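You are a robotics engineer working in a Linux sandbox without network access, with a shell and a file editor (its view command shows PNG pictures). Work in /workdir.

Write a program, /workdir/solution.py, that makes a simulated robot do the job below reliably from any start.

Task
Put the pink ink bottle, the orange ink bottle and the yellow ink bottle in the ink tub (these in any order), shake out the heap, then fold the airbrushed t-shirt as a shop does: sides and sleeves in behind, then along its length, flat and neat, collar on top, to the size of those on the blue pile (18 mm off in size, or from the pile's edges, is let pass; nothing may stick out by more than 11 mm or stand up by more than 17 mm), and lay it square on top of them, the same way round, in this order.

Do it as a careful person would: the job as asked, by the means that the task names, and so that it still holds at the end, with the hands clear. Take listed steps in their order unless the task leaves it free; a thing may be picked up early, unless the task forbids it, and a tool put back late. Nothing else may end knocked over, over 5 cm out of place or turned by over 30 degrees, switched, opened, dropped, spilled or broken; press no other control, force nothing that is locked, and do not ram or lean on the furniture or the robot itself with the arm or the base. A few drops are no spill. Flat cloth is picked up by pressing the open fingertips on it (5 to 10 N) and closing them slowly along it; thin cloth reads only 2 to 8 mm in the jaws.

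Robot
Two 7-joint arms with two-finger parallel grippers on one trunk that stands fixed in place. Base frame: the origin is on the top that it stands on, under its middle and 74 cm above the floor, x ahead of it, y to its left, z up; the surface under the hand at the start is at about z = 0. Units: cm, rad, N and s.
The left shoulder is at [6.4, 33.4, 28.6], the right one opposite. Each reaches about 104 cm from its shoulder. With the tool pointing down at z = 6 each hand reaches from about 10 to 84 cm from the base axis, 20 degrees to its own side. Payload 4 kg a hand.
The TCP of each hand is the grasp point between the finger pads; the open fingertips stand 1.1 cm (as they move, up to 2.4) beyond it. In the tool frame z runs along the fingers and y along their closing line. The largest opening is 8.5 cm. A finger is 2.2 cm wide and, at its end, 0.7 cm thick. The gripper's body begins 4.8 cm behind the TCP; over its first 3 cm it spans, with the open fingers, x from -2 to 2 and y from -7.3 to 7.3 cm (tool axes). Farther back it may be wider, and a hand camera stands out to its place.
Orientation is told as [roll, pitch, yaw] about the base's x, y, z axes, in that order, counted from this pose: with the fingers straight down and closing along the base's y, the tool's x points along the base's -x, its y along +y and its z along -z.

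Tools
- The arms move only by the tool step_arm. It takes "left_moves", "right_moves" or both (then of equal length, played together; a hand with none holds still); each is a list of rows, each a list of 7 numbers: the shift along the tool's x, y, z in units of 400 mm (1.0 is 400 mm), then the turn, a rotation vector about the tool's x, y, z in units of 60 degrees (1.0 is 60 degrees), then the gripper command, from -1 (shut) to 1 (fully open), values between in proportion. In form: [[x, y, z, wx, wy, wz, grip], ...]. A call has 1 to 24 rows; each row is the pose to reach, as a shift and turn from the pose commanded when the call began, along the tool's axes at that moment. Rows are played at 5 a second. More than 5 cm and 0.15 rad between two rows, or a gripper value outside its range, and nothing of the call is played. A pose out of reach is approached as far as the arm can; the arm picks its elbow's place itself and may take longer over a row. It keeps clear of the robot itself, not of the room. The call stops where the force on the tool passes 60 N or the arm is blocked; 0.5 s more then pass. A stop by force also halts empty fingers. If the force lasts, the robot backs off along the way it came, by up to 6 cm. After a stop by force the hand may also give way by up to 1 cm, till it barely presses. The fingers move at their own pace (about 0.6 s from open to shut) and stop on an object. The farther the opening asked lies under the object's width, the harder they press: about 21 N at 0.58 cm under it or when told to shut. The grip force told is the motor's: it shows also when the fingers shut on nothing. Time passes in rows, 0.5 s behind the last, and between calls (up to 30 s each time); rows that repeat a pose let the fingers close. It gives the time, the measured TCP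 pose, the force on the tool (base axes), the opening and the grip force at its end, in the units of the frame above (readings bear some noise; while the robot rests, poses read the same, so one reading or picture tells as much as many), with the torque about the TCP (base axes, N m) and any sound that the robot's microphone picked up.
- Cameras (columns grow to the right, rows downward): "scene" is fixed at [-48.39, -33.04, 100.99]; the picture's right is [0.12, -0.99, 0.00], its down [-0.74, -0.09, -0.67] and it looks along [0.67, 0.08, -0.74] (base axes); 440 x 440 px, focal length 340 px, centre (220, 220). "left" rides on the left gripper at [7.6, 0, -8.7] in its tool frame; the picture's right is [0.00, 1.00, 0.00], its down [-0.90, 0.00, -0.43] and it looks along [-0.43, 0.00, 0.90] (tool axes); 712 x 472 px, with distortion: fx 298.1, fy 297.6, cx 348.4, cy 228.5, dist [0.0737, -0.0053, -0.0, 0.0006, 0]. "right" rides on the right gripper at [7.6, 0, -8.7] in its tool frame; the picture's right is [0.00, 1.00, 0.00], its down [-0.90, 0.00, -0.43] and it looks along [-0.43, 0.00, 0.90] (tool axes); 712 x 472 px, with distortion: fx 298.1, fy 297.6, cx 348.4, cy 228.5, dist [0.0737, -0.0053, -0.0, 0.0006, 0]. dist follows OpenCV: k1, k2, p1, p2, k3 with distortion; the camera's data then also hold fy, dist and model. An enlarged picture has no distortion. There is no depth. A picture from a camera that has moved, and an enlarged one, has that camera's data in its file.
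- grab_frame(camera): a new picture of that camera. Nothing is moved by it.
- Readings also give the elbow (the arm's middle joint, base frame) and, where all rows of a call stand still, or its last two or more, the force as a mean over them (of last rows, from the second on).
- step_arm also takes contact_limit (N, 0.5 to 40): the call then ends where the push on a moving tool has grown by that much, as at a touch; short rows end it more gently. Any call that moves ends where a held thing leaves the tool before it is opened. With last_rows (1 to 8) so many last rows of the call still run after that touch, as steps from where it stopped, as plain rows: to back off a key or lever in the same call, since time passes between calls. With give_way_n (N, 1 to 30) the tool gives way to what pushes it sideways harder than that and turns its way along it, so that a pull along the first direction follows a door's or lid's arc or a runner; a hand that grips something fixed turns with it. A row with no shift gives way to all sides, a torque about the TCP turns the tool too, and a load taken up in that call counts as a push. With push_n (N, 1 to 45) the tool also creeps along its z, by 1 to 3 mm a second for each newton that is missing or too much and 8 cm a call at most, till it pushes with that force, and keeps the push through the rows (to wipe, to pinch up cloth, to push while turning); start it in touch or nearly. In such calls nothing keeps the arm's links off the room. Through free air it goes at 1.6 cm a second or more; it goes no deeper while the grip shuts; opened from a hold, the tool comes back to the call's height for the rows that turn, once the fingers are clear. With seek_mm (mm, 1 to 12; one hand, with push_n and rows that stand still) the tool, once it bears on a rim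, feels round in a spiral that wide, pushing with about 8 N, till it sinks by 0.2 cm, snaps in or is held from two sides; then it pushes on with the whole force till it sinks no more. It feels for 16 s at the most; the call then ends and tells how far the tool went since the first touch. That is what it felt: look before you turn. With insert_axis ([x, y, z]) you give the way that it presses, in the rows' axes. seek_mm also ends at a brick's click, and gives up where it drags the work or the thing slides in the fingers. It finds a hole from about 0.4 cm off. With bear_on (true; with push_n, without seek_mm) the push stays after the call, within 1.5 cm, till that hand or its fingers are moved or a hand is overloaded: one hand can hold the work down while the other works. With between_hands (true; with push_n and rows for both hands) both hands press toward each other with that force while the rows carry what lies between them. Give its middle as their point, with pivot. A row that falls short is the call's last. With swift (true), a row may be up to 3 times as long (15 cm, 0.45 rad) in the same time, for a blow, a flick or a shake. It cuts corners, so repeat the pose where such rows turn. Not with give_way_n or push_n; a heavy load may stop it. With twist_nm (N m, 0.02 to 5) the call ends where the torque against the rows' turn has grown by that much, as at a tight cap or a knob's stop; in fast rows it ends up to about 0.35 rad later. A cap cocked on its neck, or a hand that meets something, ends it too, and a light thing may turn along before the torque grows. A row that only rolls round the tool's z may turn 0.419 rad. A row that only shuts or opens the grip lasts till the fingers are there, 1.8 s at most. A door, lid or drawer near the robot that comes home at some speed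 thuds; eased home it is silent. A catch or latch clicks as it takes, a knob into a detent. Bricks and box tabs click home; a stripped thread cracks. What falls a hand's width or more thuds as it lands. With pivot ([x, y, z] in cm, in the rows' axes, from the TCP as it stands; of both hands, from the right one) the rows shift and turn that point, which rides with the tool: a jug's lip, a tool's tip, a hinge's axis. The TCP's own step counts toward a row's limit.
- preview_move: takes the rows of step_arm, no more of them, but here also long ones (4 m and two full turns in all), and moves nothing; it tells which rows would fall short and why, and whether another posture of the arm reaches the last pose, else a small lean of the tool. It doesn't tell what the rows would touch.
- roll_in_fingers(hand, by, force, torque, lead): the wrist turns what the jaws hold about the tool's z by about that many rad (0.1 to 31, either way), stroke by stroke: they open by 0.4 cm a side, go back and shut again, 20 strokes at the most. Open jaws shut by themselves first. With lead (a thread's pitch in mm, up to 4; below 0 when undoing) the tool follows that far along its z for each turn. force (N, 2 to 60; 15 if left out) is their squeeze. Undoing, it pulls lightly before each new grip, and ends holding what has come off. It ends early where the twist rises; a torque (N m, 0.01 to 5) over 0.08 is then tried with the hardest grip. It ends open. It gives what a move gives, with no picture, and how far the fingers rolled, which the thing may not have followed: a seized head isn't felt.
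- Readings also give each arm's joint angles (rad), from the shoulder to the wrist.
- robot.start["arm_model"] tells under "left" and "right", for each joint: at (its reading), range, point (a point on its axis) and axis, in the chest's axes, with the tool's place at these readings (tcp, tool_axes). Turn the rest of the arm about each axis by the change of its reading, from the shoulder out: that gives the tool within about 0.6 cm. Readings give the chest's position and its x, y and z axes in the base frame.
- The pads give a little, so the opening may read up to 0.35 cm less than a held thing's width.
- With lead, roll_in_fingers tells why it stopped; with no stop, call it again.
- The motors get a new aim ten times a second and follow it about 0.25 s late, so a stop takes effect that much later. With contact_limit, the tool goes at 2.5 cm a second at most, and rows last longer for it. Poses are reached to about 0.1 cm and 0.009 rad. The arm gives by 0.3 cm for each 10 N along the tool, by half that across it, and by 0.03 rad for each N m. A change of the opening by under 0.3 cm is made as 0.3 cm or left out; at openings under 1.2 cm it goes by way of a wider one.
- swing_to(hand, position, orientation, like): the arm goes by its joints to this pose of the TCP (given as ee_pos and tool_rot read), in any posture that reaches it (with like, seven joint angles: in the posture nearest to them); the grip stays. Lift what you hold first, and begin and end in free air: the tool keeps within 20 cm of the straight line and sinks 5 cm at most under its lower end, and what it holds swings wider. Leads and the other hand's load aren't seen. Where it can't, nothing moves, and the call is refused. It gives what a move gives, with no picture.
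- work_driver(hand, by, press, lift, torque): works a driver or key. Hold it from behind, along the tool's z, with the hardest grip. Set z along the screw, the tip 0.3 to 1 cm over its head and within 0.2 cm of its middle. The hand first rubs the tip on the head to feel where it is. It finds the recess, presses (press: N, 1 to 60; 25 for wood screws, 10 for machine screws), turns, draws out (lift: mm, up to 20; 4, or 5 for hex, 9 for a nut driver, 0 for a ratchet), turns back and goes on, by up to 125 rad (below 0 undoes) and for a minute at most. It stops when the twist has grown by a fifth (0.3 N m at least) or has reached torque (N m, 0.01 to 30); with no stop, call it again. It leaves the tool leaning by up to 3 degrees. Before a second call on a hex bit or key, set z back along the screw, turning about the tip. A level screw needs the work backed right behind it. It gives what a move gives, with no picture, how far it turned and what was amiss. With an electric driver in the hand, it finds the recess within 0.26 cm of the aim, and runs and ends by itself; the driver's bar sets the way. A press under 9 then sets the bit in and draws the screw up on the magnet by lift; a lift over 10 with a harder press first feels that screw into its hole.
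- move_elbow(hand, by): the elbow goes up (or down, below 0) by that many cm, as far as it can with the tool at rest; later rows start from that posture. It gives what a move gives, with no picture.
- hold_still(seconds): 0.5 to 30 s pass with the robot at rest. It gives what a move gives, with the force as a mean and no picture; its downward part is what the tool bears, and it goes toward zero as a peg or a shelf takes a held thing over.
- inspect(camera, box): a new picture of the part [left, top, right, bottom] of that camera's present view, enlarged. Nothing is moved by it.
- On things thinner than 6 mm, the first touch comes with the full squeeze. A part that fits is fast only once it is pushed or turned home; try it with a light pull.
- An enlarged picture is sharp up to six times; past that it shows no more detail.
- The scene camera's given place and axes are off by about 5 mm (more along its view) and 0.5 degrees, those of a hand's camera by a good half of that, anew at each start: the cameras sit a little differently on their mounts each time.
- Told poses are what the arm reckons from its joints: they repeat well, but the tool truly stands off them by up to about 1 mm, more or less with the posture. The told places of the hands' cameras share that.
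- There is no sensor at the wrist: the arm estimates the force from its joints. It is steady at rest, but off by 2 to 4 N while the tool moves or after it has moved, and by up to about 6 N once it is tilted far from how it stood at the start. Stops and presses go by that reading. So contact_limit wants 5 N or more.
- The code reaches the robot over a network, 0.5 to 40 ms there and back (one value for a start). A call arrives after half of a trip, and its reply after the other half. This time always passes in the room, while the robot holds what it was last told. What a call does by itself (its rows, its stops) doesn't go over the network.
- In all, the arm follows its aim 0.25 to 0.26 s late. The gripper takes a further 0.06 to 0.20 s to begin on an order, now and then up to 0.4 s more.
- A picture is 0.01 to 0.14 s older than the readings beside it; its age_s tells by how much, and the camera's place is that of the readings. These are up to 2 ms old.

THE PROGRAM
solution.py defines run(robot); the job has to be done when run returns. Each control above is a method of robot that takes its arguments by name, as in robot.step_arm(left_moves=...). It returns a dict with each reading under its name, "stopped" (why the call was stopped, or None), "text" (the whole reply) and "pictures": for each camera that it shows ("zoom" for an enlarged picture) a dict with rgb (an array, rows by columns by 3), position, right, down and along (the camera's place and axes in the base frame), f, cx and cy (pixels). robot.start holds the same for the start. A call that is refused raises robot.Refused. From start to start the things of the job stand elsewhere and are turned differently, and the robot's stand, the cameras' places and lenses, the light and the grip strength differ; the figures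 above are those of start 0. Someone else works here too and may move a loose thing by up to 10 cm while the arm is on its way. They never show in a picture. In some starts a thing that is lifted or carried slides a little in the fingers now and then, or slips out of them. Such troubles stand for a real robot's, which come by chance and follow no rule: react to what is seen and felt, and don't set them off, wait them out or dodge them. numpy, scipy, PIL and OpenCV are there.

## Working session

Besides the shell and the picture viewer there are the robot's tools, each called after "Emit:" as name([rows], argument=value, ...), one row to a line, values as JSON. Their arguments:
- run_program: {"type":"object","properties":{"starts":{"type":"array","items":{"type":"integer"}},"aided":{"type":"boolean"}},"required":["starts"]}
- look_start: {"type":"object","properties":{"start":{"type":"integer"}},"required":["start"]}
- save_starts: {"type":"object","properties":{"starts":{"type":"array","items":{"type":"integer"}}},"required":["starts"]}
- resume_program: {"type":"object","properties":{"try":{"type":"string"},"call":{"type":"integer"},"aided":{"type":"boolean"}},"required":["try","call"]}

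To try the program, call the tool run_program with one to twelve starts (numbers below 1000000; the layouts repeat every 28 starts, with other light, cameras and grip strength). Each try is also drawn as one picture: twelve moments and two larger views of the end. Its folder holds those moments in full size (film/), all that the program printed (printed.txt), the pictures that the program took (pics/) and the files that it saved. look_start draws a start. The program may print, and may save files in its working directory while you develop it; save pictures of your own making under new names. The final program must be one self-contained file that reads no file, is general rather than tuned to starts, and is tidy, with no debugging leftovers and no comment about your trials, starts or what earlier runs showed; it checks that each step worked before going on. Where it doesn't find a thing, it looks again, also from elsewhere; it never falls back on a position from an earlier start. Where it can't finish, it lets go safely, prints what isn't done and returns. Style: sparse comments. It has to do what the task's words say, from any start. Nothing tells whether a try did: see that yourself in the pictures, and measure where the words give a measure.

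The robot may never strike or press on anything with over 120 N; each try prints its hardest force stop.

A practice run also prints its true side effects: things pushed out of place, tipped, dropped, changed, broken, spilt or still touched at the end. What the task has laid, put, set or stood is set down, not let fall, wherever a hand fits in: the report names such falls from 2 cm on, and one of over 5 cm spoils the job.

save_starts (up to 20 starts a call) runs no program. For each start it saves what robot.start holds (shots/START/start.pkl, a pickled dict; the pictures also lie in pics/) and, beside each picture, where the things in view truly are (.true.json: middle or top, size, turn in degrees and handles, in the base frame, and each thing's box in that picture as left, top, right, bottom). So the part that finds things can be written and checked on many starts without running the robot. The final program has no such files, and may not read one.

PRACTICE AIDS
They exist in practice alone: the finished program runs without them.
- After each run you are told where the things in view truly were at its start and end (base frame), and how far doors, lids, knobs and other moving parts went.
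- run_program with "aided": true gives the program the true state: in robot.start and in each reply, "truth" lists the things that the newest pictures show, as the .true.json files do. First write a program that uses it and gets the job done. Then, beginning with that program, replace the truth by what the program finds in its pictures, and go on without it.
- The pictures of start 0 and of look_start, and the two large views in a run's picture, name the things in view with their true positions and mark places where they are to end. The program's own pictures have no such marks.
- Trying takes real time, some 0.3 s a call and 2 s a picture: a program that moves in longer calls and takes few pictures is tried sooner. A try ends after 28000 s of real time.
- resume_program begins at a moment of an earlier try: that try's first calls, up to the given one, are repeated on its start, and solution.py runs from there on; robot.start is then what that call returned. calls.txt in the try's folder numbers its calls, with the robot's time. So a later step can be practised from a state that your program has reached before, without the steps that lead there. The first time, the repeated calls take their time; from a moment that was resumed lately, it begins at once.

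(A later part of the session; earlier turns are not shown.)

```bash
cd /workdir; ls; ls src dev; wc -l src/* dev/*
```

```text
__pycache__
dev
pics
rooms
runs
shots
solution.py
src
start0
dev:
b.sh
base0.py
col.py
draw.py
e1.py
e10.py
e11.py
e2.py
e3.py
e4.py
e5.py
e6.py
e7.py
e8.py
e9.py
fake.py
folds.py
h0.py
k0.py
kin0.py
lib.py
load.txt
looks.py
m.py
maps.png
maps.py
mast.py
mk.sh
off.py
rep.py
sheet.py
sheet0.png
sheet1.png
sheet2.png
show.py
stereo.py
sub.py
t.png
t2.png
t_a.py
t_all.py
t_b0.py
t_b1.py
t_bench.py
t_cal.py
t_cal2.py
t_cl.py
t_e8.py
t_e8b.py
t_feas.py
t_fold.py
t_follow.py
t_ik.py
t_map.py
t_or.py
t_pipe.py
t_plan.py
t_sh.py
t_th0.py
t_th1.py
t_th2.py
t_z.py
t_z2.py
tab.py
tile.py
tr.py
u.py
xlog.py

src:
p1_geom.py
p2_vision.py
p3_rig.py
p4_things.py
p5_shirt.py
p6_plan.py
p7_cloth.py
p8_fold.py
     335 src/p1_geom.py
     233 src/p2_vision.py
     303 src/p3_rig.py
     274 src/p4_things.py
     157 src/p5_shirt.py
     323 src/p6_plan.py
     331 src/p7_cloth.py
     455 src/p8_fold.py
      16 dev/NOTES.md
       2 dev/b.sh
      64 dev/base0.py
      21 dev/col.py
      13 dev/draw.py
      18 dev/e1.py
      32 dev/e10.py
      12 dev/e11.py
      24 dev/e2.py
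     201 dev/e3.py
      36 dev/e4.py
      74 dev/e5.py
      32 dev/e6.py
      11 dev/e7.py
      30 dev/e8.py
      22 dev/e9.py
      37 dev/fake.py
       8 dev/folds.py
      83 dev/h0.py
      11 dev/k0.py
      26 dev/kin0.py
       5 dev/lib.py
      80 dev/load.txt
       9 dev/looks.py
       3 dev/m.py
    7447 dev/maps.png
      18 dev/maps.py
      17 dev/mast.py
       4 dev/mk.sh
      36 dev/off.py
      35 dev/rep.py
      13 dev/sheet.py
   12244 dev/sheet0.png
   12884 dev/sheet1.png
    4408 dev/sheet2.png
      10 dev/show.py
      35 dev/stereo.py
       6 dev/sub.py
    3446 dev/t.png
    1098 dev/t2.png
      15 dev/t_a.py
      42 dev/t_all.py
      16 dev/t_b0.py
      16 dev/t_b1.py
       8 dev/t_bench.py
      15 dev/t_cal.py
      17 dev/t_cal2.py
      53 dev/t_cl.py
      10 dev/t_e8.py
      14 dev/t_e8b.py
      35 dev/t_feas.py
      37 dev/t_fold.py
      18 dev/t_follow.py
      43 dev/t_ik.py
      15 dev/t_map.py
      45 dev/t_or.py
      35 dev/t_pipe.py
      53 dev/t_plan.py
      16 dev/t_sh.py
      11 dev/t_th0.py
      14 dev/t_th1.py
      17 dev/t_th2.py
      27 dev/t_z.py
      12 dev/t_z2.py
      28 dev/tab.py
      11 dev/tile.py
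      13 dev/tr.py
      26 dev/u.py
      25 dev/xlog.py
   45669 total
```

```bash
cd /workdir; cat src/p1*
```

```text
"""Tidy the ink bottles away, shake out the t-shirt, fold it and lay it on the pile.

Lengths are in cm, angles in rad, all in the base frame. A hand's state is the vector
[x, y, z, yaw, lean x, lean y, opening]: yaw is where the camera side faces, lean is
the tilt of the fingers from straight down.
"""
import itertools

import cv2
import numpy as np
from scipy import ndimage, optimize
from scipy.spatial.transform import Rotation

HANDS = ('left', 'right')
OTHER = {'left': 'right', 'right': 'left'}
SHOULDER = {'left': np.array([6., 33., 28.58]), 'right': np.array([6., -33., 28.58])}
JOINT_SIGN = {'left': np.array([-1, 1, 1, 1, 1, 1, 1]), 'right': np.array([1, 1, -1, 1, -1, 1, -1])}
JOINT_RANGE = np.array([3., 2.17, 3., 2.53, 3., 2.04, 3.])
UPPER_ARM, FOREARM, WRIST_TO_TCP = 42.08, 31.43, 30.95
UPRIGHT = 12.5  # an elbow that stands nearer than this to straight over its shoulder swivels freely
OPEN = 8.5
CAMERA_AT = np.array([7.6, 0., -8.7])
CAMERA_AXES = np.array([[0., 1., 0.], [-.903, 0., -.43], [-.43, 0., .903]])
MAST = np.array([[-.5 - .266 * (z - 12), 0., z, 2.8] for z in range(12, 80, 5)] + [[-14., 0., 88., 11.]])


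class Failed(Exception):
    """A step that cannot be completed."""


class GiveUp(Exception):
    """The job cannot be finished."""


class Missed(Failed):
    """A step that left the shirt much as it was, and can be tried again after a look."""


class Slipped(Failed):
    """A hand has lost what it held."""


# ---------------------------------------------------------------- geometry

def norm(v):
    return np.linalg.norm(v, axis=-1)


def unit(v):
    v = np.asarray(v, float)
    return v / (norm(v)[..., None] + 1e-9)


def wrap(a):
    return (a + np.pi) % (2 * np.pi) - np.pi


def heading(a):
    return np.stack([np.cos(a), np.sin(a)], -1)


def angle(v):
    v = np.asarray(v)
    return np.arctan2(v[..., 1], v[..., 0])


def perp(v):
    v = np.asarray(v)
    return np.stack([-v[..., 1], v[..., 0]], -1)


def at_height(xy, z):
    xy = np.asarray(xy, float)[..., :2]
    return np.concatenate([xy, np.broadcast_to(z, xy.shape[:-1])[..., None]], -1)


def product(*ranges):
    return np.stack(np.meshgrid(*ranges, indexing='ij'), -1).reshape(-1, len(ranges)).astype(float)


def to_world(frame, local):
    """Points given in a frame [x, y, angle], in the base frame."""
    frame, local = np.asarray(frame, float), np.asarray(local, float)
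    e = heading(frame[..., 2])
    return frame[..., :2] + local[..., :1] * e + local[..., 1:2] * perp(e)


def to_local(frame, points):
    frame = np.asarray(frame, float)
    e, d = heading(frame[..., 2]), np.asarray(points, float)[..., :2] - frame[..., :2]
    return np.stack([(d * e).sum(-1), (d * perp(e)).sum(-1)], -1)


def shifted(frame, local, turn=0.):
    """The frame whose origin is a point of this frame, turned that much further."""
    return at_height(to_world(frame, local), np.asarray(frame)[..., 2] + turn)


def rot(x, y, z):
    v = np.stack(np.broadcast_arrays(x, y, z), -1).astype(float)
    return Rotation.from_rotvec(v.reshape(-1, 3)).as_matrix().reshape(v.shape[:-1] + (3, 3))


def state(xy, z, yaw, lean=(0., 0.), opening=OPEN):
    xy, lean = np.asarray(xy, float), np.asarray(lean, float)
    return np.stack(np.broadcast_arrays(xy[..., 0], xy[..., 1], z, yaw, lean[..., 0], lean[..., 1], opening),
                    -1).astype(float)


def changed(s, shift=(0., 0., 0.), z=None, opening=None):
    s = np.array(s, float)
    s[..., :len(shift)] += shift
    if z is not None:
        s[..., 2] = z
    if opening is not None:
        s[..., 6] = opening
    return s


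def tool_axes(s):
    return rot(s[..., 5], -s[..., 4], 0) @ rot(0, 0, s[..., 3]) * [1, -1, -1]


def azimuth(hand, xy):
    return angle(np.asarray(xy)[..., :2] - SHOULDER[hand][:2])


def tip_length(opening):
    """How far the fingertips stand beyond the TCP."""
    return 2.4 - 1.3 * (np.maximum(np.asarray(opening) - 1., 0) / 7.5) ** 2.15


def tips_of(s):
    """The place on the bench under the shut fingertips."""
    return s[..., :2] + tip_length(0.) * np.sinc(norm(s[..., 4:6]) / np.pi)[..., None] * s[..., 4:6]


# ---------------------------------------------------------------- the arms and the room

HAND_BALLS = np.array([  # x, y, share of the opening added to y, z, radius (tool frame)
    [0, 0, 0, -31, 6.], [0, 0, 0, -24, 4.9], [0, 0, 0, -18, 4.7], [0, 0, 0, -12, 4.2], [0, 0, 0, -8.5, 3.6],
    [5.5, 3, 0, -17, 2.4], [5.5, -3, 0, -17, 2.4], [7.4, 0, 0, -10, 2.8],
    [0, 3.6, .18, -7, 2.2], [0, -3.6, -.18, -7, 2.2], [0, 1.3, .5, -3, 1.4], [0, -1.3, -.5, -3, 1.4],
    [0, .4, .5, .3, 1.], [0, -.4, -.5, .3, 1.]])
BALL_RADII = np.r_[7.5, 7., 7., 7., 7.8, 6., 5.5, 5.5, HAND_BALLS[:, 4]]


def arm_balls(hand, s, elbow):
    """The centres of the balls that fill the arm."""
    shoulder, axes = SHOULDER[hand], tool_axes(s)
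    wrist = s[..., :3] - WRIST_TO_TCP * axes[..., 2]
    local = np.stack(np.broadcast_arrays(HAND_BALLS[:, 0], HAND_BALLS[:, 1] + HAND_BALLS[:, 2] * s[..., 6:],
                                         HAND_BALLS[:, 3]), -1)
    return np.concatenate([
        shoulder + (elbow - shoulder)[..., None, :] * np.linspace(0, 1, 5)[:, None],
        elbow[..., None, :] + (wrist - elbow)[..., None, :] * np.array([.25, .5, .75])[:, None],
        s[..., None, :3] + local @ np.swapaxes(axes, -1, -2)], -2)


def posture(hand, s):
    """The joint angles and balls of the arm with its elbow up, and the slack to its limits."""
    axes = tool_axes(s)
    v = s[..., :3] - WRIST_TO_TCP * axes[..., 2] - SHOULDER[hand]
    reach, q1 = norm(v), angle(v)
    q4 = np.arccos(np.clip((reach ** 2 - UPPER_ARM ** 2 - FOREARM ** 2) / (2 * UPPER_ARM * FOREARM), -1, 1))
    q2 = np.arctan2(norm(v[..., :2]), v[..., 2]) - np.arctan2(FOREARM * np.sin(q4), UPPER_ARM + FOREARM * np.cos(q4))
    m = rot(0, -q2 - q4, 0) @ rot(0, 0, -q1) @ axes
    side = np.where(m[..., 0, 2] < 0, -1, 1)
    q5, q6 = angle(side[..., None] * m[..., :2, 2]), side * np.arccos(np.clip(m[..., 2, 2], -1, 1))
    q7 = np.arctan2(-side * m[..., 2, 1], side * m[..., 2, 0])
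    elbow = SHOULDER[hand] + UPPER_ARM * at_height(heading(q1) * np.sin(q2)[..., None], np.cos(q2))
    twist = np.where(np.abs(q6) < .5, np.abs(wrap(q5 + q7)) + .3, np.abs(q7))
    joints = np.min([2.7 - np.abs(q1), 2.1 - q2, 2. - np.abs(q6), 2.85 - twist, 3.3 - np.abs(s[..., 3] - q1)], 0)
    slack = np.min([1.5 * (72.8 - reach), 1.5 * (reach - 25.), norm(v[..., :2]) - 12., 25 * joints], 0)
    return np.stack([q1, q2, 0 * q1, q4, q5, q6, q7], -1) * JOINT_SIGN[hand], arm_balls(hand, s, elbow), slack


def follow(hand, joints, rows):
    """The balls and the slack along the rows, for an arm that moves its joints as little as it can."""
    q, elbows, slack = np.array(joints) * JOINT_SIGN[hand], [], []
    for place, goal in zip(rows[:, :3] - SHOULDER[hand], tool_axes(rows) * [-1, -1, 1]):
        for share in (1 / 4, 1 / 3, 1 / 2, 1.):
            axes, points, spins = np.eye(3), [np.zeros(3)], []
            for i, length in enumerate((0, 0, UPPER_ARM, 0, FOREARM, 0, WRIST_TO_TCP)):
                c, s = np.cos(q[i]), np.sin(q[i])
                spins.append(axes[:, 2 - i % 2])
                axes = axes @ ([[c, 0, s], [0, 1, 0], [-s, 0, c]] if i % 2 else [[c, -s, 0], [s, c, 0], [0, 0, 1]])
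                points.append(points[-1] + length * axes[:, 2])
            jacobian = np.hstack([np.cross(spins, points[-1] - points[:-1]) / 100, spins]).T
            turn = goal @ axes.T
            error = np.r_[(place - points[-1]) / 100, (turn - turn.T)[[2, 0, 1], [1, 2, 0]] / 2]
            q = q + share * jacobian.T @ np.linalg.solve(jacobian @ jacobian.T + 1e-5 * np.eye(6), error)
        elbows.append(SHOULDER[hand] + points[3])
        slack.append(25 * (JOINT_RANGE - np.abs(q)).min())
    return arm_balls(hand, rows, np.array(elbows)), np.array(slack)


def arm_gap(balls, other):
    gap = norm(balls[..., :, None, :] - other[..., None, :, :]) - BALL_RADII[:, None] - BALL_RADII
    return gap.min((-1, -2)) - 2.5


class Block:
    """An upright prism on the bench: a rectangle with rounded corners, and a height."""

    def __init__(self, frame, size, height, radius=0.):
        self.frame, self.size = np.array(frame, float), np.array(size, float)
        self.height, self.radius = height, radius

    @property
    def xy(self):
        return self.frame[:2]

    def distance(self, xy):
        d = np.abs(to_local(self.frame, xy)) - self.size / 2
        return norm(np.maximum(d, 0)) + np.minimum(d.max(-1), 0) - self.radius

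    def corners(self):
        return to_world(self.frame, np.array([[1, 1], [-1, 1], [-1, -1], [1, -1]]) * (self.size / 2 + self.radius))

    def rim(self):
        """Points all round it, in its own frame."""
        points = product(*(np.linspace(-half, half, 2 + int(half / 3)) for half in self.size / 2))
        return points[(np.abs(points) > self.size / 2 - .1).any(1)]

    def at(self, frame):
        return Block(frame, self.size, self.height, self.radius)


class Lump:
    """An upright prism round some points of the bench."""
    NORMALS = heading(np.arange(16) * np.pi / 8)

    def __init__(self, points, height):
        self.xy, self.reach, self.height = points.mean(0), (points @ self.NORMALS.T).max(0), height

    def distance(self, xy):
        return (np.asarray(xy)[..., :2] @ self.NORMALS.T - self.reach).max(-1)


class Room:
    """The bench, the walls along it and whatever stands on it."""

    def __init__(self, bench, walls):
        self.bench, self.walls = bench, walls
        self.things = {'mast': Block([-2, 0, 0], [12, 2], 12.5, 3.5)}
        for hand in HANDS:
            self.things[hand] = Block([*SHOULDER[hand][:2], 0], [0, 0], 28., 5.2)

    def wall_gap(self, xy):
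        across = to_local(self.bench.frame, xy)[..., 1]
        return np.min([self.bench.size[1] / 2 - side * across for side in self.walls], 0)

    def free(self, xy, overhang=0., ignore=()):
        """How far a point on the bench is from everything that cloth should not lie on."""
        gaps = [thing.distance(xy) for name, thing in self.things.items() if name not in ignore]
        return np.min(gaps + [self.wall_gap(xy), overhang - self.bench.distance(xy)], 0)

    def clearance(self, hand, balls, ignore=()):
        """The gap between an arm and the room; near the bench and low things less of it is needed."""
        far, radii = balls[..., 3:, :], BALL_RADII[3:]
        elbow = balls[..., 4, :]
        swivel = .4 * np.maximum(UPRIGHT - norm(elbow[..., :2] - SHOULDER[hand][:2]), 0)
        gaps = [(self.wall_gap(far) - radii).min(-1) - .7, self.wall_gap(elbow) - BALL_RADII[4] - .7 - swivel,
                3 * (balls[..., :-4, 2] - BALL_RADII[:-4]).min(-1)]
        for name, thing in self.things.items():
            if name not in ignore:
                side, above = thing.distance(far[..., 2:, :]), far[..., 2:, 2] - thing.height
                gap = (np.hypot(np.maximum(side, 0), np.maximum(above, 0)) - radii[2:]).min(-1)
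                gaps.append(gap - 1. if thing.height > 12 else 2 * gap)
        up = unit(MAST[-2, :3] - MAST[0, :3])
        nearest = MAST[0, :3] + np.clip((far - MAST[0, :3]) @ up, 0, 70)[..., None] * up
        mast = np.minimum(norm(far - nearest) - MAST[0, 3], norm(far - MAST[-1, :3]) - MAST[-1, 3])
        gaps += [(mast - radii).min(-1) - 1.5, (norm(far - SHOULDER[OTHER[hand]]) - radii).min(-1) - 9.]
        return np.min(gaps, 0)

    def margin(self, hand, s, other=None, ignore=()):
        """The least of the arm's slack to its limits and its clearance from the room and the other arm's balls."""
        _, balls, slack = posture(hand, s)
        margin = np.minimum(slack, self.clearance(hand, balls, ignore))
        return margin if other is None else np.minimum(margin, arm_gap(balls, other))


def subdivide(keys, step=4.6, turn=.135):
    """Rows that lead through the key states of one or both hands, in step with each other."""
    keys = {hand: np.asarray(k, float) for hand, k in keys.items()}
    counts = 1
    for k in keys.values():
        turns = Rotation.from_matrix(tool_axes(k[:-1] + .01 * np.diff(k, axis=0)) @ np.swapaxes(tool_axes(k[:-1]), 1, 2))
        needed = np.maximum(norm(np.diff(k[:, :3], axis=0)) / step, 100 * turns.magnitude() / turn)
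        counts = np.maximum(counts, np.ceil(needed - 1e-6).astype(int))
    return {hand: np.concatenate([np.linspace(a, b, n + 1)[1:] for a, b, n in zip(k, k[1:], counts)])
            for hand, k in keys.items()}


def arc(hand, a, b, radius=None, n=7):
    """Key states from a to b that swing round the shoulder."""
    centre, t = SHOULDER[hand][:2], np.linspace(0, 1, n)
    az = np.linspace(azimuth(hand, a), azimuth(hand, b), n)
    r = np.linspace(norm(a[:2] - centre), norm(b[:2] - centre), n)
    if radius is not None:
        r += (radius - r) * np.minimum(1, 3 * np.minimum(t, 1 - t))
    keys = np.linspace(a, b, n)
    keys[:, :2] = centre + r[:, None] * heading(az)
    lean = np.linspace(to_local([0, 0, az[0]], a[4:6]), to_local([0, 0, az[-1]], b[4:6]), n)
    keys[:, 4:6] = lean[:, :1] * heading(az) + lean[:, 1:] * perp(heading(az))
    return keys


LEANS = product(np.arange(-.45, 1.55, .15), [-.5, -.25, 0., .25, .5])


def fit_leans(room, hand, keys, fixed=(0,), other=None, ignore=(), wish=0.):
    """The keys with smooth leans, as near the wished ones as keeps the arm clear and in reach, and their cost."""
    keys = np.asarray(keys, float)
    out = heading(azimuth(hand, keys))[:, None]
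    options = np.repeat(keys[:, None], len(LEANS), 1)
    wish = np.broadcast_to(wish, (len(keys), 2))[:, None]
    options[..., 4:6] = wish + LEANS[:, :1] * out + LEANS[:, 1:] * perp(out)
    options[..., :2] += tips_of(keys)[:, None] - tips_of(options)
    for i in fixed:
        options[i] = keys[i]
    margin = room.margin(hand, options, None if other is None else other[..., None, :, :], ignore)
    cost = norm(options[..., 4:6] - wish) ** 2 + .12 * np.maximum(5 - margin, 0) ** 2
    total, links = cost[0], []
    for i in range(1, len(keys)):
        length = max(norm(keys[i, :3] - keys[i - 1, :3]), 1.)
        step = total[:, None] + 40 / length * norm(options[i - 1, :, None, 4:6] - options[i, None, :, 4:6]) ** 2
        links.append(step.argmin(0))
        total = step.min(0) + cost[i]
    chosen = [total.argmin()]
    for link in links[::-1]:
        chosen.append(link[chosen[-1]])
    return options[np.arange(len(keys)), chosen[::-1]], total.min()
```

```bash
cd /workdir; cat src/p2* src/p3*
```

```text
# ---------------------------------------------------------------- pictures

INKS = {'pink': (175, 228), 'orange': (250, 295), 'yellow': (295, 328)}  # hue, degrees


class View:
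    """A picture with its camera; colours are told relative to the green of the bench."""

    def __init__(self, picture, hand=None, bench_colour=None):
        self.rgb = np.asarray(picture['rgb'])
        self.position = np.array(picture['position'], float)
        self.axes = np.array([picture[k] for k in ('right', 'down', 'along')], float)
        self.focal = np.array([picture['f'], picture.get('fy') or picture['f']])
        self.centre = np.array([picture['cx'], picture['cy']])
        self.dist = np.zeros(5) if picture.get('dist') is None else np.array(picture['dist'], float)
        self.hand, self.post, self.hiders = hand, None, np.zeros((0, 4))
        smooth = cv2.GaussianBlur(self.rgb.astype(np.float32), (0, 0), .8)
        red, green, blue = np.moveaxis(smooth, -1, 0)
        clipped = (blue > 247) & (blue > green - 5) & (green > red + 30)
        blue[clipped] = np.maximum(blue, 1.85 * green - .85 * red)[clipped]
        log = np.log(smooth + 6)
        self.light = log.mean(-1)
        colour = np.stack([2 * log[..., 1] - log[..., 0] - log[..., 2], log[..., 2] - log[..., 0]], -1)
        self.bench_colour = self._bench_colour(colour, bench_colour)
        self.green, self.blue = np.moveaxis(colour - self.bench_colour, -1, 0)

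    def _bench_colour(self, colour, known):
        colour = colour[::3, ::3][self.light[::3, ::3] > 3.9]
        estimate = known
        if known is None:
            greenish = colour[(colour[:, 0] > .24) & (np.abs(colour[:, 1] - .08) < .28)]
            estimate = np.median(greenish, 0) if len(greenish) > 300 else np.array([.37, .08])
        for _ in range(3):
            near = colour[norm(colour - estimate) < .11]
            if len(near) > 800:
                estimate = np.median(near, 0)
        return estimate

    def pixel(self, points):
        d = (np.asarray(points, float) - self.position) @ self.axes.T
        xy = d[..., :2] / np.maximum(d[..., 2:], 1e-3)
        r2 = np.minimum((xy ** 2).sum(-1, keepdims=True), 4)
        xy = xy * (1 + self.dist[0] * r2 + self.dist[1] * r2 ** 2)
        return np.clip(xy * self.focal + self.centre, -9999, 9999)

    def ray(self, pixels):
        seen = (np.asarray(pixels, float) - self.centre) / self.focal
        xy = seen
        for _ in range(8):
            r2 = (xy ** 2).sum(-1, keepdims=True)
            xy = seen / (1 + self.dist[0] * r2 + self.dist[1] * r2 ** 2)
        return unit(at_height(xy, 1.) @ self.axes)

    def ground(self, pixels, z=0.):
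        ray = self.ray(pixels)
        return self.position[:2] + ray[..., :2] * (z - self.position[2]) / np.minimum(ray[..., 2:], -1e-3)

    def sample(self, layer, points):
        uv = self.pixel(points)
        return ndimage.map_coordinates(np.asarray(layer, np.float32), [uv[..., 1], uv[..., 0]], order=1)

    def sees(self, points):
        points = np.asarray(points, float)
        uv = self.pixel(points)
        seen = ((uv >= 1) & (uv <= np.array(self.rgb.shape[1::-1]) - 2)).all(-1)
        d = points[seen] - self.position
        clear = past_fingers(d @ self.axes.T) if self.hand else np.ones(len(d), bool)
        length, rays = norm(d), unit(d)
        for *centre, radius in self.hiders:
            offset = np.array(centre) - self.position
            along = rays @ offset
            nearest = np.clip(along, 0, length)
            clear &= offset @ offset - nearest * (2 * along - nearest) > radius ** 2
        seen[seen] = clear
        return seen

    def behind(self, block, xy):
        """Whether the block stands on these points of the bench or hides them."""
        rise = np.linspace(0, block.height, 5 if block.height > 6 else 3) / self.position[2]
        return np.min([block.distance(xy + share * (self.position[:2] - xy)) for share in rise], 0) < .4

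    def bench(self):
        return (np.abs(self.green) < .15) & (np.abs(self.blue) < .15)

    def shirt_blue(self):
        """From 0 on the bench to 1 on the shirts."""
        return np.clip((self.blue - .6 * self.green) / .42, 0, 1)

    def grey(self):
        return (np.abs(self.green + .35) < .19) & (np.abs(self.blue + .05) < .2)

    def inked(self, ink=None):
        """Where the picture is strongly pink, orange or yellow, or has one of these inks' hue."""
        green, blue = self.green + .35, self.blue + .09
        if ink is None:
            return (np.hypot(green, blue) > .55) & (blue < -.1) & (blue < -.8 * green)
        hue = np.degrees(np.arctan2(blue, green)) % 360
        return (np.hypot(green, blue) > .85) & (hue > INKS[ink][0]) & (hue < INKS[ink][1])

    def shirt(self):
        return np.maximum(self.shirt_blue(), self.inked())


def past_fingers(d):
    """Whether directions in a hand camera's axes pass the open gripper."""
    x, y = np.abs(d[..., 0]) / np.maximum(d[..., 2], 1e-3), d[..., 1] / np.maximum(d[..., 2], 1e-3)
    return (d[..., 2] > 0) & ((y < .12) | ((x < .29) & (y < .55)) | ((x > .7) & (y < .36)))


class Grid:
    """A top-down raster of part of the bench."""

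    def __init__(self, points, border, cell):
        points = np.asarray(points, float).reshape(-1, 2)
        self.origin, self.cell = points.min(0) - border, cell
        rows, columns = np.ceil((np.ptp(points, axis=0) + 2 * border) / cell).astype(int)
        self.xy = self.origin + cell * product(range(rows), range(columns)).reshape(rows, columns, 2)

    def sample(self, layer, xy, outside=0.):
        index = (np.asarray(xy, float)[..., :2] - self.origin) / self.cell
        flat = index.reshape(-1, 2).T
        return ndimage.map_coordinates(np.asarray(layer, np.float32), flat, order=1, cval=outside).reshape(index.shape[:-1])

    def disc(self, radius):
        size = 2 * int(round(radius / self.cell)) + 1
        return cv2.getStructuringElement(cv2.MORPH_ELLIPSE, (size, size))

    def opened(self, mask, radius):
        return cv2.morphologyEx(mask.astype(np.uint8), cv2.MORPH_OPEN, self.disc(radius)) > 0

    def closed(self, mask, radius):
        return cv2.morphologyEx(mask.astype(np.uint8), cv2.MORPH_CLOSE, self.disc(radius)) > 0

    def parts(self, mask, least):
        """The connected parts of at least that area, largest first."""
        labels, _ = ndimage.label(mask)
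        areas = np.bincount(labels.ravel())[1:] * self.cell ** 2
        return [labels == i + 1 for i in np.argsort(-areas) if areas[i] >= least]

    def area(self, mask):
        return mask.sum() * self.cell ** 2

    def outline(self, mask):
        contours, _ = cv2.findContours(mask.astype(np.uint8), cv2.RETR_EXTERNAL, cv2.CHAIN_APPROX_NONE)
        return self.origin + self.cell * max(contours, key=len)[:, 0, ::-1]

    def depth(self, mask):
        """Signed distance from the mask's edge, positive inside."""
        return self.cell * (ndimage.distance_transform_edt(mask) - ndimage.distance_transform_edt(~mask) + .5 - mask)


class Mosaic:
    """Views laid over a grid at height z; steep and near views count most, and blocks hide what is behind them."""

    def __init__(self, grid, views, z=0., blocks=()):
        points = at_height(grid.xy, z)
        self.parts, total = [], np.zeros(points.shape[:2])
        for view in views:
            seen = view.sees(points)
            for block in blocks:
                near = seen & (block.distance(grid.xy) < 1 + block.height * norm(view.position - points) / view.position[2])
                seen[near] = ~view.behind(block, grid.xy[near])
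            d = view.position - points[seen]
            weight = (view.focal[0] / 5 / norm(d) * (d[:, 2] / norm(d)) ** 2) ** 4
            self.parts.append((view, seen, view.pixel(points[seen]).T[::-1], weight))
            total[seen] += weight
        self.seen, self.total = total > 0, np.maximum(total, 1e-12)

    def __call__(self, layer_of):
        merged = np.zeros_like(self.total)
        for view, seen, pixels, weight in self.parts:
            merged[seen] += weight * ndimage.map_coordinates(np.asarray(layer_of(view), np.float32), pixels, order=1)
        return merged / self.total


def block_round(points, height):
    """The smallest rectangle round the points, its first axis the longer one."""
    centre, size, turn = cv2.minAreaRect(np.asarray(points, np.float32))
    if size[0] < size[1]:
        size, turn = size[::-1], turn + 90
    return Block([*centre, np.radians(turn)], size, height)


def find_bench(views):
    """The bench's top, and the long sides of it that may have a wall (a wall shades the top beside it)."""
    grid = Grid([[-110, -130], [130, 130]], 0, .5)
    parts = grid.parts(grid.opened(Mosaic(grid, views)(View.bench) > .5, 1.5), 300)
    if not parts:
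        raise Failed('the bench is not in sight')
    bench = block_round(np.concatenate([grid.outline(part) for part in parts]), 0.)
    half, shade = bench.size / 2, {}
    for side in (-1, 1):
        along = np.arange(5 - half[0], half[0] - 5)
        rim, inner = (at_height(to_world(bench.frame, product(along, [side * (half[1] - inset)])), 0.) for inset in (2, 16))
        darker = []
        for view in views:
            good = np.all([view.sees(p) & (view.sample(view.bench(), p) > .5) for p in (rim, inner)], 0)
            darker.extend((view.sample(view.light, inner) - view.sample(view.light, rim))[good])
        shade[side] = np.median(darker) if len(darker) > 10 else 0.
        if any(side * to_local(bench.frame, view.position)[1] > half[1] + 2 for view in views):
            shade[side] = -1.
    return bench, [side for side in shade if shade[side] > shade[-side] - .05]



def fit_rectangle(grid, evidence, size, height, free_size=False):
    """The rectangle that best parts the evidence (1 thing, -1 not, 0 unseen), and how well it does."""
    def weights(distance):
        return np.where(distance < -2, .3, -np.tanh(distance / .25) * (distance < 2))

    evidence, best = evidence.astype(np.float32), None
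    patch = Grid([[0, 0]], grid.cell * np.ceil((norm(size) / 2 + 2) / grid.cell), grid.cell)
    for turn in np.arange(24) * np.pi / 24:
        kernel = weights(Block([0, 0, turn], size, 0).distance(patch.xy)).astype(np.float32)
        score = cv2.filter2D(evidence, -1, kernel, borderType=cv2.BORDER_CONSTANT)
        if best is None or score.max() > best[0]:
            best = score.max(), [*grid.xy.reshape(-1, 2)[score.argmax()], turn]
    near = Block(best[1], size, 0).distance(grid.xy) < 5
    xy, evidence = grid.xy[near], evidence[near]

    def block(p):
        return Block(best[1] + p[:3] * [1, 1, .1], size + (p[3:] if free_size else 0), height)

    def misfit(p):
        w = weights(block(p).distance(xy))
        return -(w @ evidence) / np.abs(w).sum()

    count = 5 if free_size else 3
    simplex = np.vstack([np.zeros(count), .6 * np.eye(count)])
    fit = optimize.minimize(misfit, simplex[0], method='Nelder-Mead',
                            options={'initial_simplex': simplex, 'xatol': .04, 'fatol': 1e-3})
    return block(fit.x), -fit.fun

# ---------------------------------------------------------------- moving and looking

class Script(dict):
    """Rows of states for one or both hands, built up piece by piece."""

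    def __init__(self, start):
        super().__init__({hand: np.zeros((0, 7)) for hand in start})
        self.last = {hand: np.array(s, float) for hand, s in start.items()}

    def to(self, keys, step=4.6, turn=.135):
        keys = {hand: np.vstack([self.last[hand], keys[hand]]) for hand in self}
        for hand, rows in subdivide(keys, step, turn).items():
            self[hand], self.last[hand] = np.vstack([self[hand], rows]), rows[-1]
        return self

    def by(self, shift=(0., 0., 0.), z=None, opening=None, step=4.6):
        return self.to({hand: changed(s, shift, z, opening) for hand, s in self.last.items()}, step)

    def wait(self, rows):
        for _ in range(rows):
            self.by()
        return self


class Rig:
    """The robot: keeps track of what each hand was told, and plans its moves through free air."""

    def __init__(self, robot):
        self.robot, self.reading = robot, dict(robot.start)
        self.aim, self.colours, self.room, self.posts = {}, {}, None, {}
        for hand in HANDS:
            self.aim[hand] = self.measured(hand)

    def measured(self, hand):
        r = self.reading
        axes = Rotation.from_euler('xyz', r[hand + '_tool_rot']).as_matrix() * [-1, 1, -1]
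        lean = unit(axes[:2, 2]) * np.arccos(np.clip(-axes[2, 2], -1, 1))
        yaw = angle((rot(-lean[1], lean[0], 0) @ axes)[:2, 0])
        position = np.array(r[hand + '_ee_pos'], float)
        if hand in self.aim:
            near, opening = self.aim[hand][3], self.aim[hand][6]
        else:
            near = azimuth(hand, position) - .8 * JOINT_SIGN[hand][6] * r[hand + '_joint angles'][6]
            opening = min(self.width(hand), OPEN)
        return state(position, position[2], near + wrap(yaw - near), lean, opening)

    def width(self, hand):
        return self.reading[hand + '_width']

    def force(self, hand):
        return np.array(self.reading[hand + '_force'], float)

    def call(self, tool, **arguments):
        reply = getattr(self.robot, tool)(**arguments)
        self.reading.update(reply)
        return reply

    def script(self, *hands):
        return Script({hand: self.aim[hand] for hand in hands})

    def balls(self, hand):
        return arm_balls(hand, self.aim[hand], np.array(self.reading[hand + '_elbow'], float))

    def play(self, rows, **options):
        """Plays the hands' rows; returns why they were stopped, or None."""
        scale = 3 if options.get('swift') else 1
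        while len(next(iter(rows.values()))):
            rows, moves = self.script(*rows).to(rows, 4.9 * scale, .145 * scale), {}
            for hand in rows:
                now, axes = rows[hand][:24], tool_axes(self.aim[hand])
                turn = Rotation.from_matrix(axes.T @ tool_axes(now)).as_rotvec()
                moves[hand + '_moves'] = np.hstack([(now[:, :3] - self.aim[hand][:3]) @ axes / 40, turn / (np.pi / 3),
                                                    np.clip(2 * now[:, 6:] / OPEN - 1, -1, 1)]).tolist()
            stopped = self.call('step_arm', **moves, **options)['stopped']
            for hand in rows:
                now = rows[hand][:24]
                self.aim[hand] = now[norm(now[:, :3] - self.reading[hand + '_ee_pos']).argmin() if stopped else -1].copy()
                error = self.measured(hand) - self.aim[hand]
                if stopped or 'push_n' in options or norm(error[:3]) > 1.2 or norm(error[3:6]) > .06:
                    self.aim[hand] += error
                elif self.aim[hand][2] > 8 and self.aim[hand][6] > 3:
                    self.aim[hand] += .5 * error
            if stopped and 'left the tool' in stopped:
                raise Slipped(stopped)
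            if stopped:
                return stopped
            rows = {hand: r[24:] for hand, r in rows.items()}
        return None

    def margin(self, rows, ignore=(), alone=False, drift=False):
        """Row by row, the least margin of the moving hands, with their elbows up or drifting as they will."""
        arms = {hand: follow(hand, self.reading[hand + '_joint angles'], r) if drift else posture(hand, r)[1:]
                for hand, r in rows.items()}
        gaps = [np.minimum(slack, self.room.clearance(hand, balls, ignore)) for hand, (balls, slack) in arms.items()]
        if not alone:
            gaps.append(arm_gap(*(arms[hand][0] if hand in arms else self.balls(hand) for hand in HANDS)))
        return np.min(gaps, 0)

    def glide(self, rows, ignore=()):
        """Plays rows through free air, pausing to lift an elbow that would drift into something."""
        while len(next(iter(rows.values()))):
            astray = self.margin(rows, ignore, drift=True) < np.minimum(self.margin(rows, ignore), 3.) - 1.
            for hand, r in rows.items():
                elbows = posture(hand, r)[1][3:, 4]
                astray[3:] |= (norm(elbows[:, :2] - SHOULDER[hand][:2]) < UPRIGHT) & (self.room.wall_gap(elbows) < 20)
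            count = len(astray)
            if astray.any():
                aloft = np.flatnonzero(np.min([r[:, 2] for r in rows.values()], 0) > 8)
                before = aloft[aloft < astray.argmax() - 1]
                count = 1 + (before[-1] if len(before) else astray.argmax() + 1)
            stopped = self.play({hand: r[:count] for hand, r in rows.items()})
            if stopped:
                raise Failed(stopped)
            rows = {hand: r[count:] for hand, r in rows.items()}
            if count < len(astray):
                for hand in rows:
                    self.settle(hand, 2.5)

    def settle(self, hand, allowed=5.):
        """Brings a wandering elbow back up."""
        joints, balls, _ = posture(hand, self.aim[hand])
        twisted = np.abs(joints - self.reading[hand + '_joint angles']).max() > 1.2 and abs(joints[5]) > .4
        if self.aim[hand][2] > 8 and (twisted or norm(balls[4] - self.reading[hand + '_elbow']) > allowed):
            self.swing(hand, self.aim[hand])

    def let_go(self, hand, low=3.5):
        """Lowers what the hand may still hold, opens it and takes it up."""
        if self.aim[hand][6] < 1 and self.width(hand) > .15 and self.aim[hand][2] > low:
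            try:
                self.play(self.script(hand).by(z=min(self.aim[hand][2], low + 11)))
                self.play(self.script(hand).by(z=low, step=.5), contact_limit=7)
            except Slipped:
                pass
        self.play(self.script(hand).by(opening=max(self.aim[hand][6], 5.)).wait(2)
                  .by(z=max(self.aim[hand][2], low + 12)).by(opening=OPEN))

    def unwind(self):
        """Rolls each hand until its camera faces away from its shoulder, the middle of the wrist's range."""
        keys = {}
        for hand in HANDS:
            keys[hand] = self.aim[hand].copy()
            keys[hand][3], keys[hand][6] = azimuth(hand, keys[hand]), OPEN
        self.play(self.script(*HANDS).to(keys))

    def way(self, hand, goal, other, floor=0., ignore=()):
        """The shortest way to a state that clears the room and the other arm's balls, and its margin."""
        start = self.aim[hand]
        ends = self.room.margin(hand, np.array([start, goal]), other, ignore)
        need, best = min(2.5, ends.min() - .2), None
        lowest = max(floor, min(start[2], goal[2]) + 3, 10.)
        options = [[goal]] if min(start[2], goal[2]) >= max(floor, 10.) else []
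        for radius in (None, 52., 62.):
            for z in (lowest, max(lowest, 20.), max(lowest, 30.), max(lowest, 42.)):
                a, b = changed(start, z=max(start[2], z)), changed(goal, z=max(goal[2], z))
                a[6] = goal[6] if start[6] > goal[6] > 3 else start[6]
                options.append(np.vstack([arc(hand, a, b, radius), goal]))
        for refit in (False, True):
            for keys in options[::3] if refit else options:
                if refit:
                    keys = fit_leans(self.room, hand, np.vstack([start, keys]), (0, -1), other, ignore)[0][1:]
                script = Script({hand: start}).to({hand: keys})
                margin = self.room.margin(hand, script[hand], other, ignore).min()
                score = 30 * min(margin - need, 0) - len(script[hand])
                if best is None or score > best[0]:
                    best = score, script, margin
            if best[2] >= need:
                break
        return best[1], best[2] - min(need, 0.)

    def travel(self, hand, goal, floor=0., ignore=(), sight=None, gap=1.):
        """Takes a hand to a state through free air; the other arm first makes room if it has to."""
        script, margin = self.way(hand, goal, self.balls(OTHER[hand]), floor, ignore)
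        if margin < gap or sight is not None:
            alone, free = self.way(hand, goal, None, floor, ignore)
            if self.make_room(OTHER[hand], (alone if free > margin + .5 else script)[hand], sight):
                script, margin = self.way(hand, goal, self.balls(OTHER[hand]), floor, ignore)
        if margin < -.5:
            raise Failed(f'the {hand} arm finds no clear way')
        self.glide(script, ignore)
        if norm(self.aim[hand][:3] - goal[:3]) > 1 and self.aim[hand][2] > 8:
            self.swing(hand, goal)
        if norm(self.aim[hand][:3] - goal[:3]) > 1:
            raise Failed(f'the {hand} arm did not get there')

    def swing(self, hand, goal):
        orientation = Rotation.from_matrix(tool_axes(goal) * [-1, 1, -1]).as_euler('xyz')
        try:
            self.call('swing_to', hand=hand, position=goal[:3].tolist(), orientation=orientation.tolist(),
                      like=posture(hand, goal)[0].tolist())
        except self.robot.Refused:
            return
        self.aim[hand] = self.measured(hand)

    def posts_of(self, hand):
        """Clear states high over the bench, to look from or to wait at."""
        if hand not in self.posts:
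            az, r, z, out, side, roll = product(np.arange(-2.4, 2.5, .2), [34, 43, 52, 61, 70, 79], [26, 38, 50, 62, 72],
                                                [.1, .4, .7, 1.], [-.4, 0, .4], [-1.6, -.8, 0, .8, 1.6]).T
            e = heading(az)
            posts = state(SHOULDER[hand][:2] + r[:, None] * e, z, az + roll, out[:, None] * e + side[:, None] * perp(e))
            posts = posts[self.room.bench.distance(posts) < 12]
            self.posts[hand] = posts[self.room.margin(hand, posts) > 4]
        return self.posts[hand]

    def effort(self, hand, states):
        d = states - self.aim[hand]
        return np.maximum(norm(d[..., :3]), 33 * norm(d[..., 3:6]))

    def make_room(self, hand, rows, sight=None):
        """Moves an idle hand off the other arm's rows and its lines of sight; says whether it had to."""
        busy = posture(OTHER[hand], rows[np.linspace(0, len(rows) - 1, min(len(rows), 14)).astype(int)])[1]

        def room_left(balls):
            gap = np.min([arm_gap(balls, b) for b in busy], 0)
            if sight is not None:
                gap = np.minimum(gap, (norm(balls[..., 3:, None, :] - sight) - BALL_RADII[3:, None]).min((-1, -2)))
            return gap

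        if room_left(self.balls(hand)) > 3:
            return False
        posts = self.posts_of(hand)
        posts = posts[np.abs(posts[:, 3] - azimuth(hand, posts)) < .1][::2]
        score = np.minimum(room_left(posture(hand, posts)[1]), 12) - .03 * self.effort(hand, posts)
        for goal in posts[np.argsort(-score)[:40:4]]:
            script, margin = self.way(hand, changed(goal, opening=OPEN * (self.aim[hand][6] > 1)), self.balls(OTHER[hand]))
            if margin > 0:
                self.glide(script)
                self.settle(hand)
                return True
        return False

    def view(self, camera, picture=None):
        picture = picture or self.call('grab_frame', camera=camera)['pictures'][camera]
        view = View(picture, camera if camera in HANDS else None, self.colours.get(camera))
        self.colours[camera] = view.bench_colour
        hiders = [MAST, [[-2, 0, 6, 8.5]]]
        for hand in HANDS:
            balls = np.column_stack([self.balls(hand), BALL_RADII])
            hiders += [balls[:5] if hand == camera else balls, [[*SHOULDER[hand][:2], z, 5.8] for z in range(2, 27, 6)]]
        view.hiders, view.post = np.concatenate(hiders), np.copy(self.aim.get(camera))
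        return view

    def sight(self, hand, posts, points):
        """How well each point is seen from each post: 0 if hidden, more if near and from above."""
        axes = tool_axes(posts)
        eye = posts[:, :3] + axes @ CAMERA_AT
        d = points - eye[:, None]
        local = d @ (axes @ CAMERA_AXES.T)
        x, y = (local[..., i] / np.maximum(local[..., 2], 1e-3) for i in (0, 1))
        seen = (local[..., 2] > 0) & (np.abs(x) < 1.) & (y > -.68) & ((y < .09) | ((np.abs(x) < .25) & (y < .48)))
        length = norm(d)
        for foot, radius in [(SHOULDER[h][:2], 8.) for h in HANDS] + [(np.array([-2., 0.]), 5.)]:
            t = np.clip(((foot - eye[:, None, :2]) * d[..., :2]).sum(-1) / (norm(d[..., :2]) ** 2 + 1e-6), 0, 1)
            nearest = eye[:, None] + t[..., None] * d
            seen &= (norm(nearest[..., :2] - foot) > radius) | (t > .97)
        return seen * (d[..., 2] / length) ** 2 * (50 / length) ** .5

    def look(self, points, hands=HANDS, avoid=(), apart=8.):
        """Goes where the points are best seen from, and returns the view."""
        options = []
        for hand in hands:
            posts = self.posts_of(hand)
            sight = self.sight(hand, posts, points)
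            score = (sight > 0).mean(1) * 2 + sight.mean(1) - .0012 * self.effort(hand, posts)
            for place in avoid:
                score -= apart / 40 * (norm(posts[:, :3] - place[:3]) < apart)
            options += [(score[i], hand, posts[i]) for i in np.argsort(-score)[:12:3]]
        for _, hand, post in sorted(options, key=lambda option: -option[0]):
            eye = post[:3] + tool_axes(post) @ CAMERA_AT
            some = points[np.linspace(0, len(points) - 1, min(len(points), 12)).astype(int)]
            try:
                self.travel(hand, post, sight=np.linspace(eye, some, 8).reshape(-1, 3))
            except Failed:
                continue
            return self.view(hand)
        raise Failed('no place to look from')

    def survey(self, views, thorough):
        """Adds views from both hands until every part of the bench has been seen about that well."""
        half = self.room.bench.size / 2
        spots = at_height(to_world(self.room.bench.frame, product(np.linspace(-half[0] - 3, half[0] + 3, 24),
                                                                 np.linspace(2 - half[1], half[1] - 2, 11))), 0.)
        spots = spots[self.room.free(spots, 9) > 1]
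        known = np.zeros(len(spots))
        for _ in range(5):
            options = []
            for hand in HANDS:
                posts = self.posts_of(hand)[::3]
                gain = np.maximum(np.minimum(self.sight(hand, posts, spots), thorough) - known, 0).mean(1)
                gain -= .0002 * self.effort(hand, posts)
                options += [(gain[i], hand, posts[i]) for i in np.argsort(-gain)[:9:3]]
            for gain, hand, post in sorted(options, key=lambda option: -option[0]):
                if gain < .012:
                    return
                try:
                    self.travel(hand, post)
                except Failed:
                    continue
                views.append(self.view(hand))
                known = np.maximum(known, self.sight(hand, post[None], spots)[0] * views[-1].sees(spots))
                break
```

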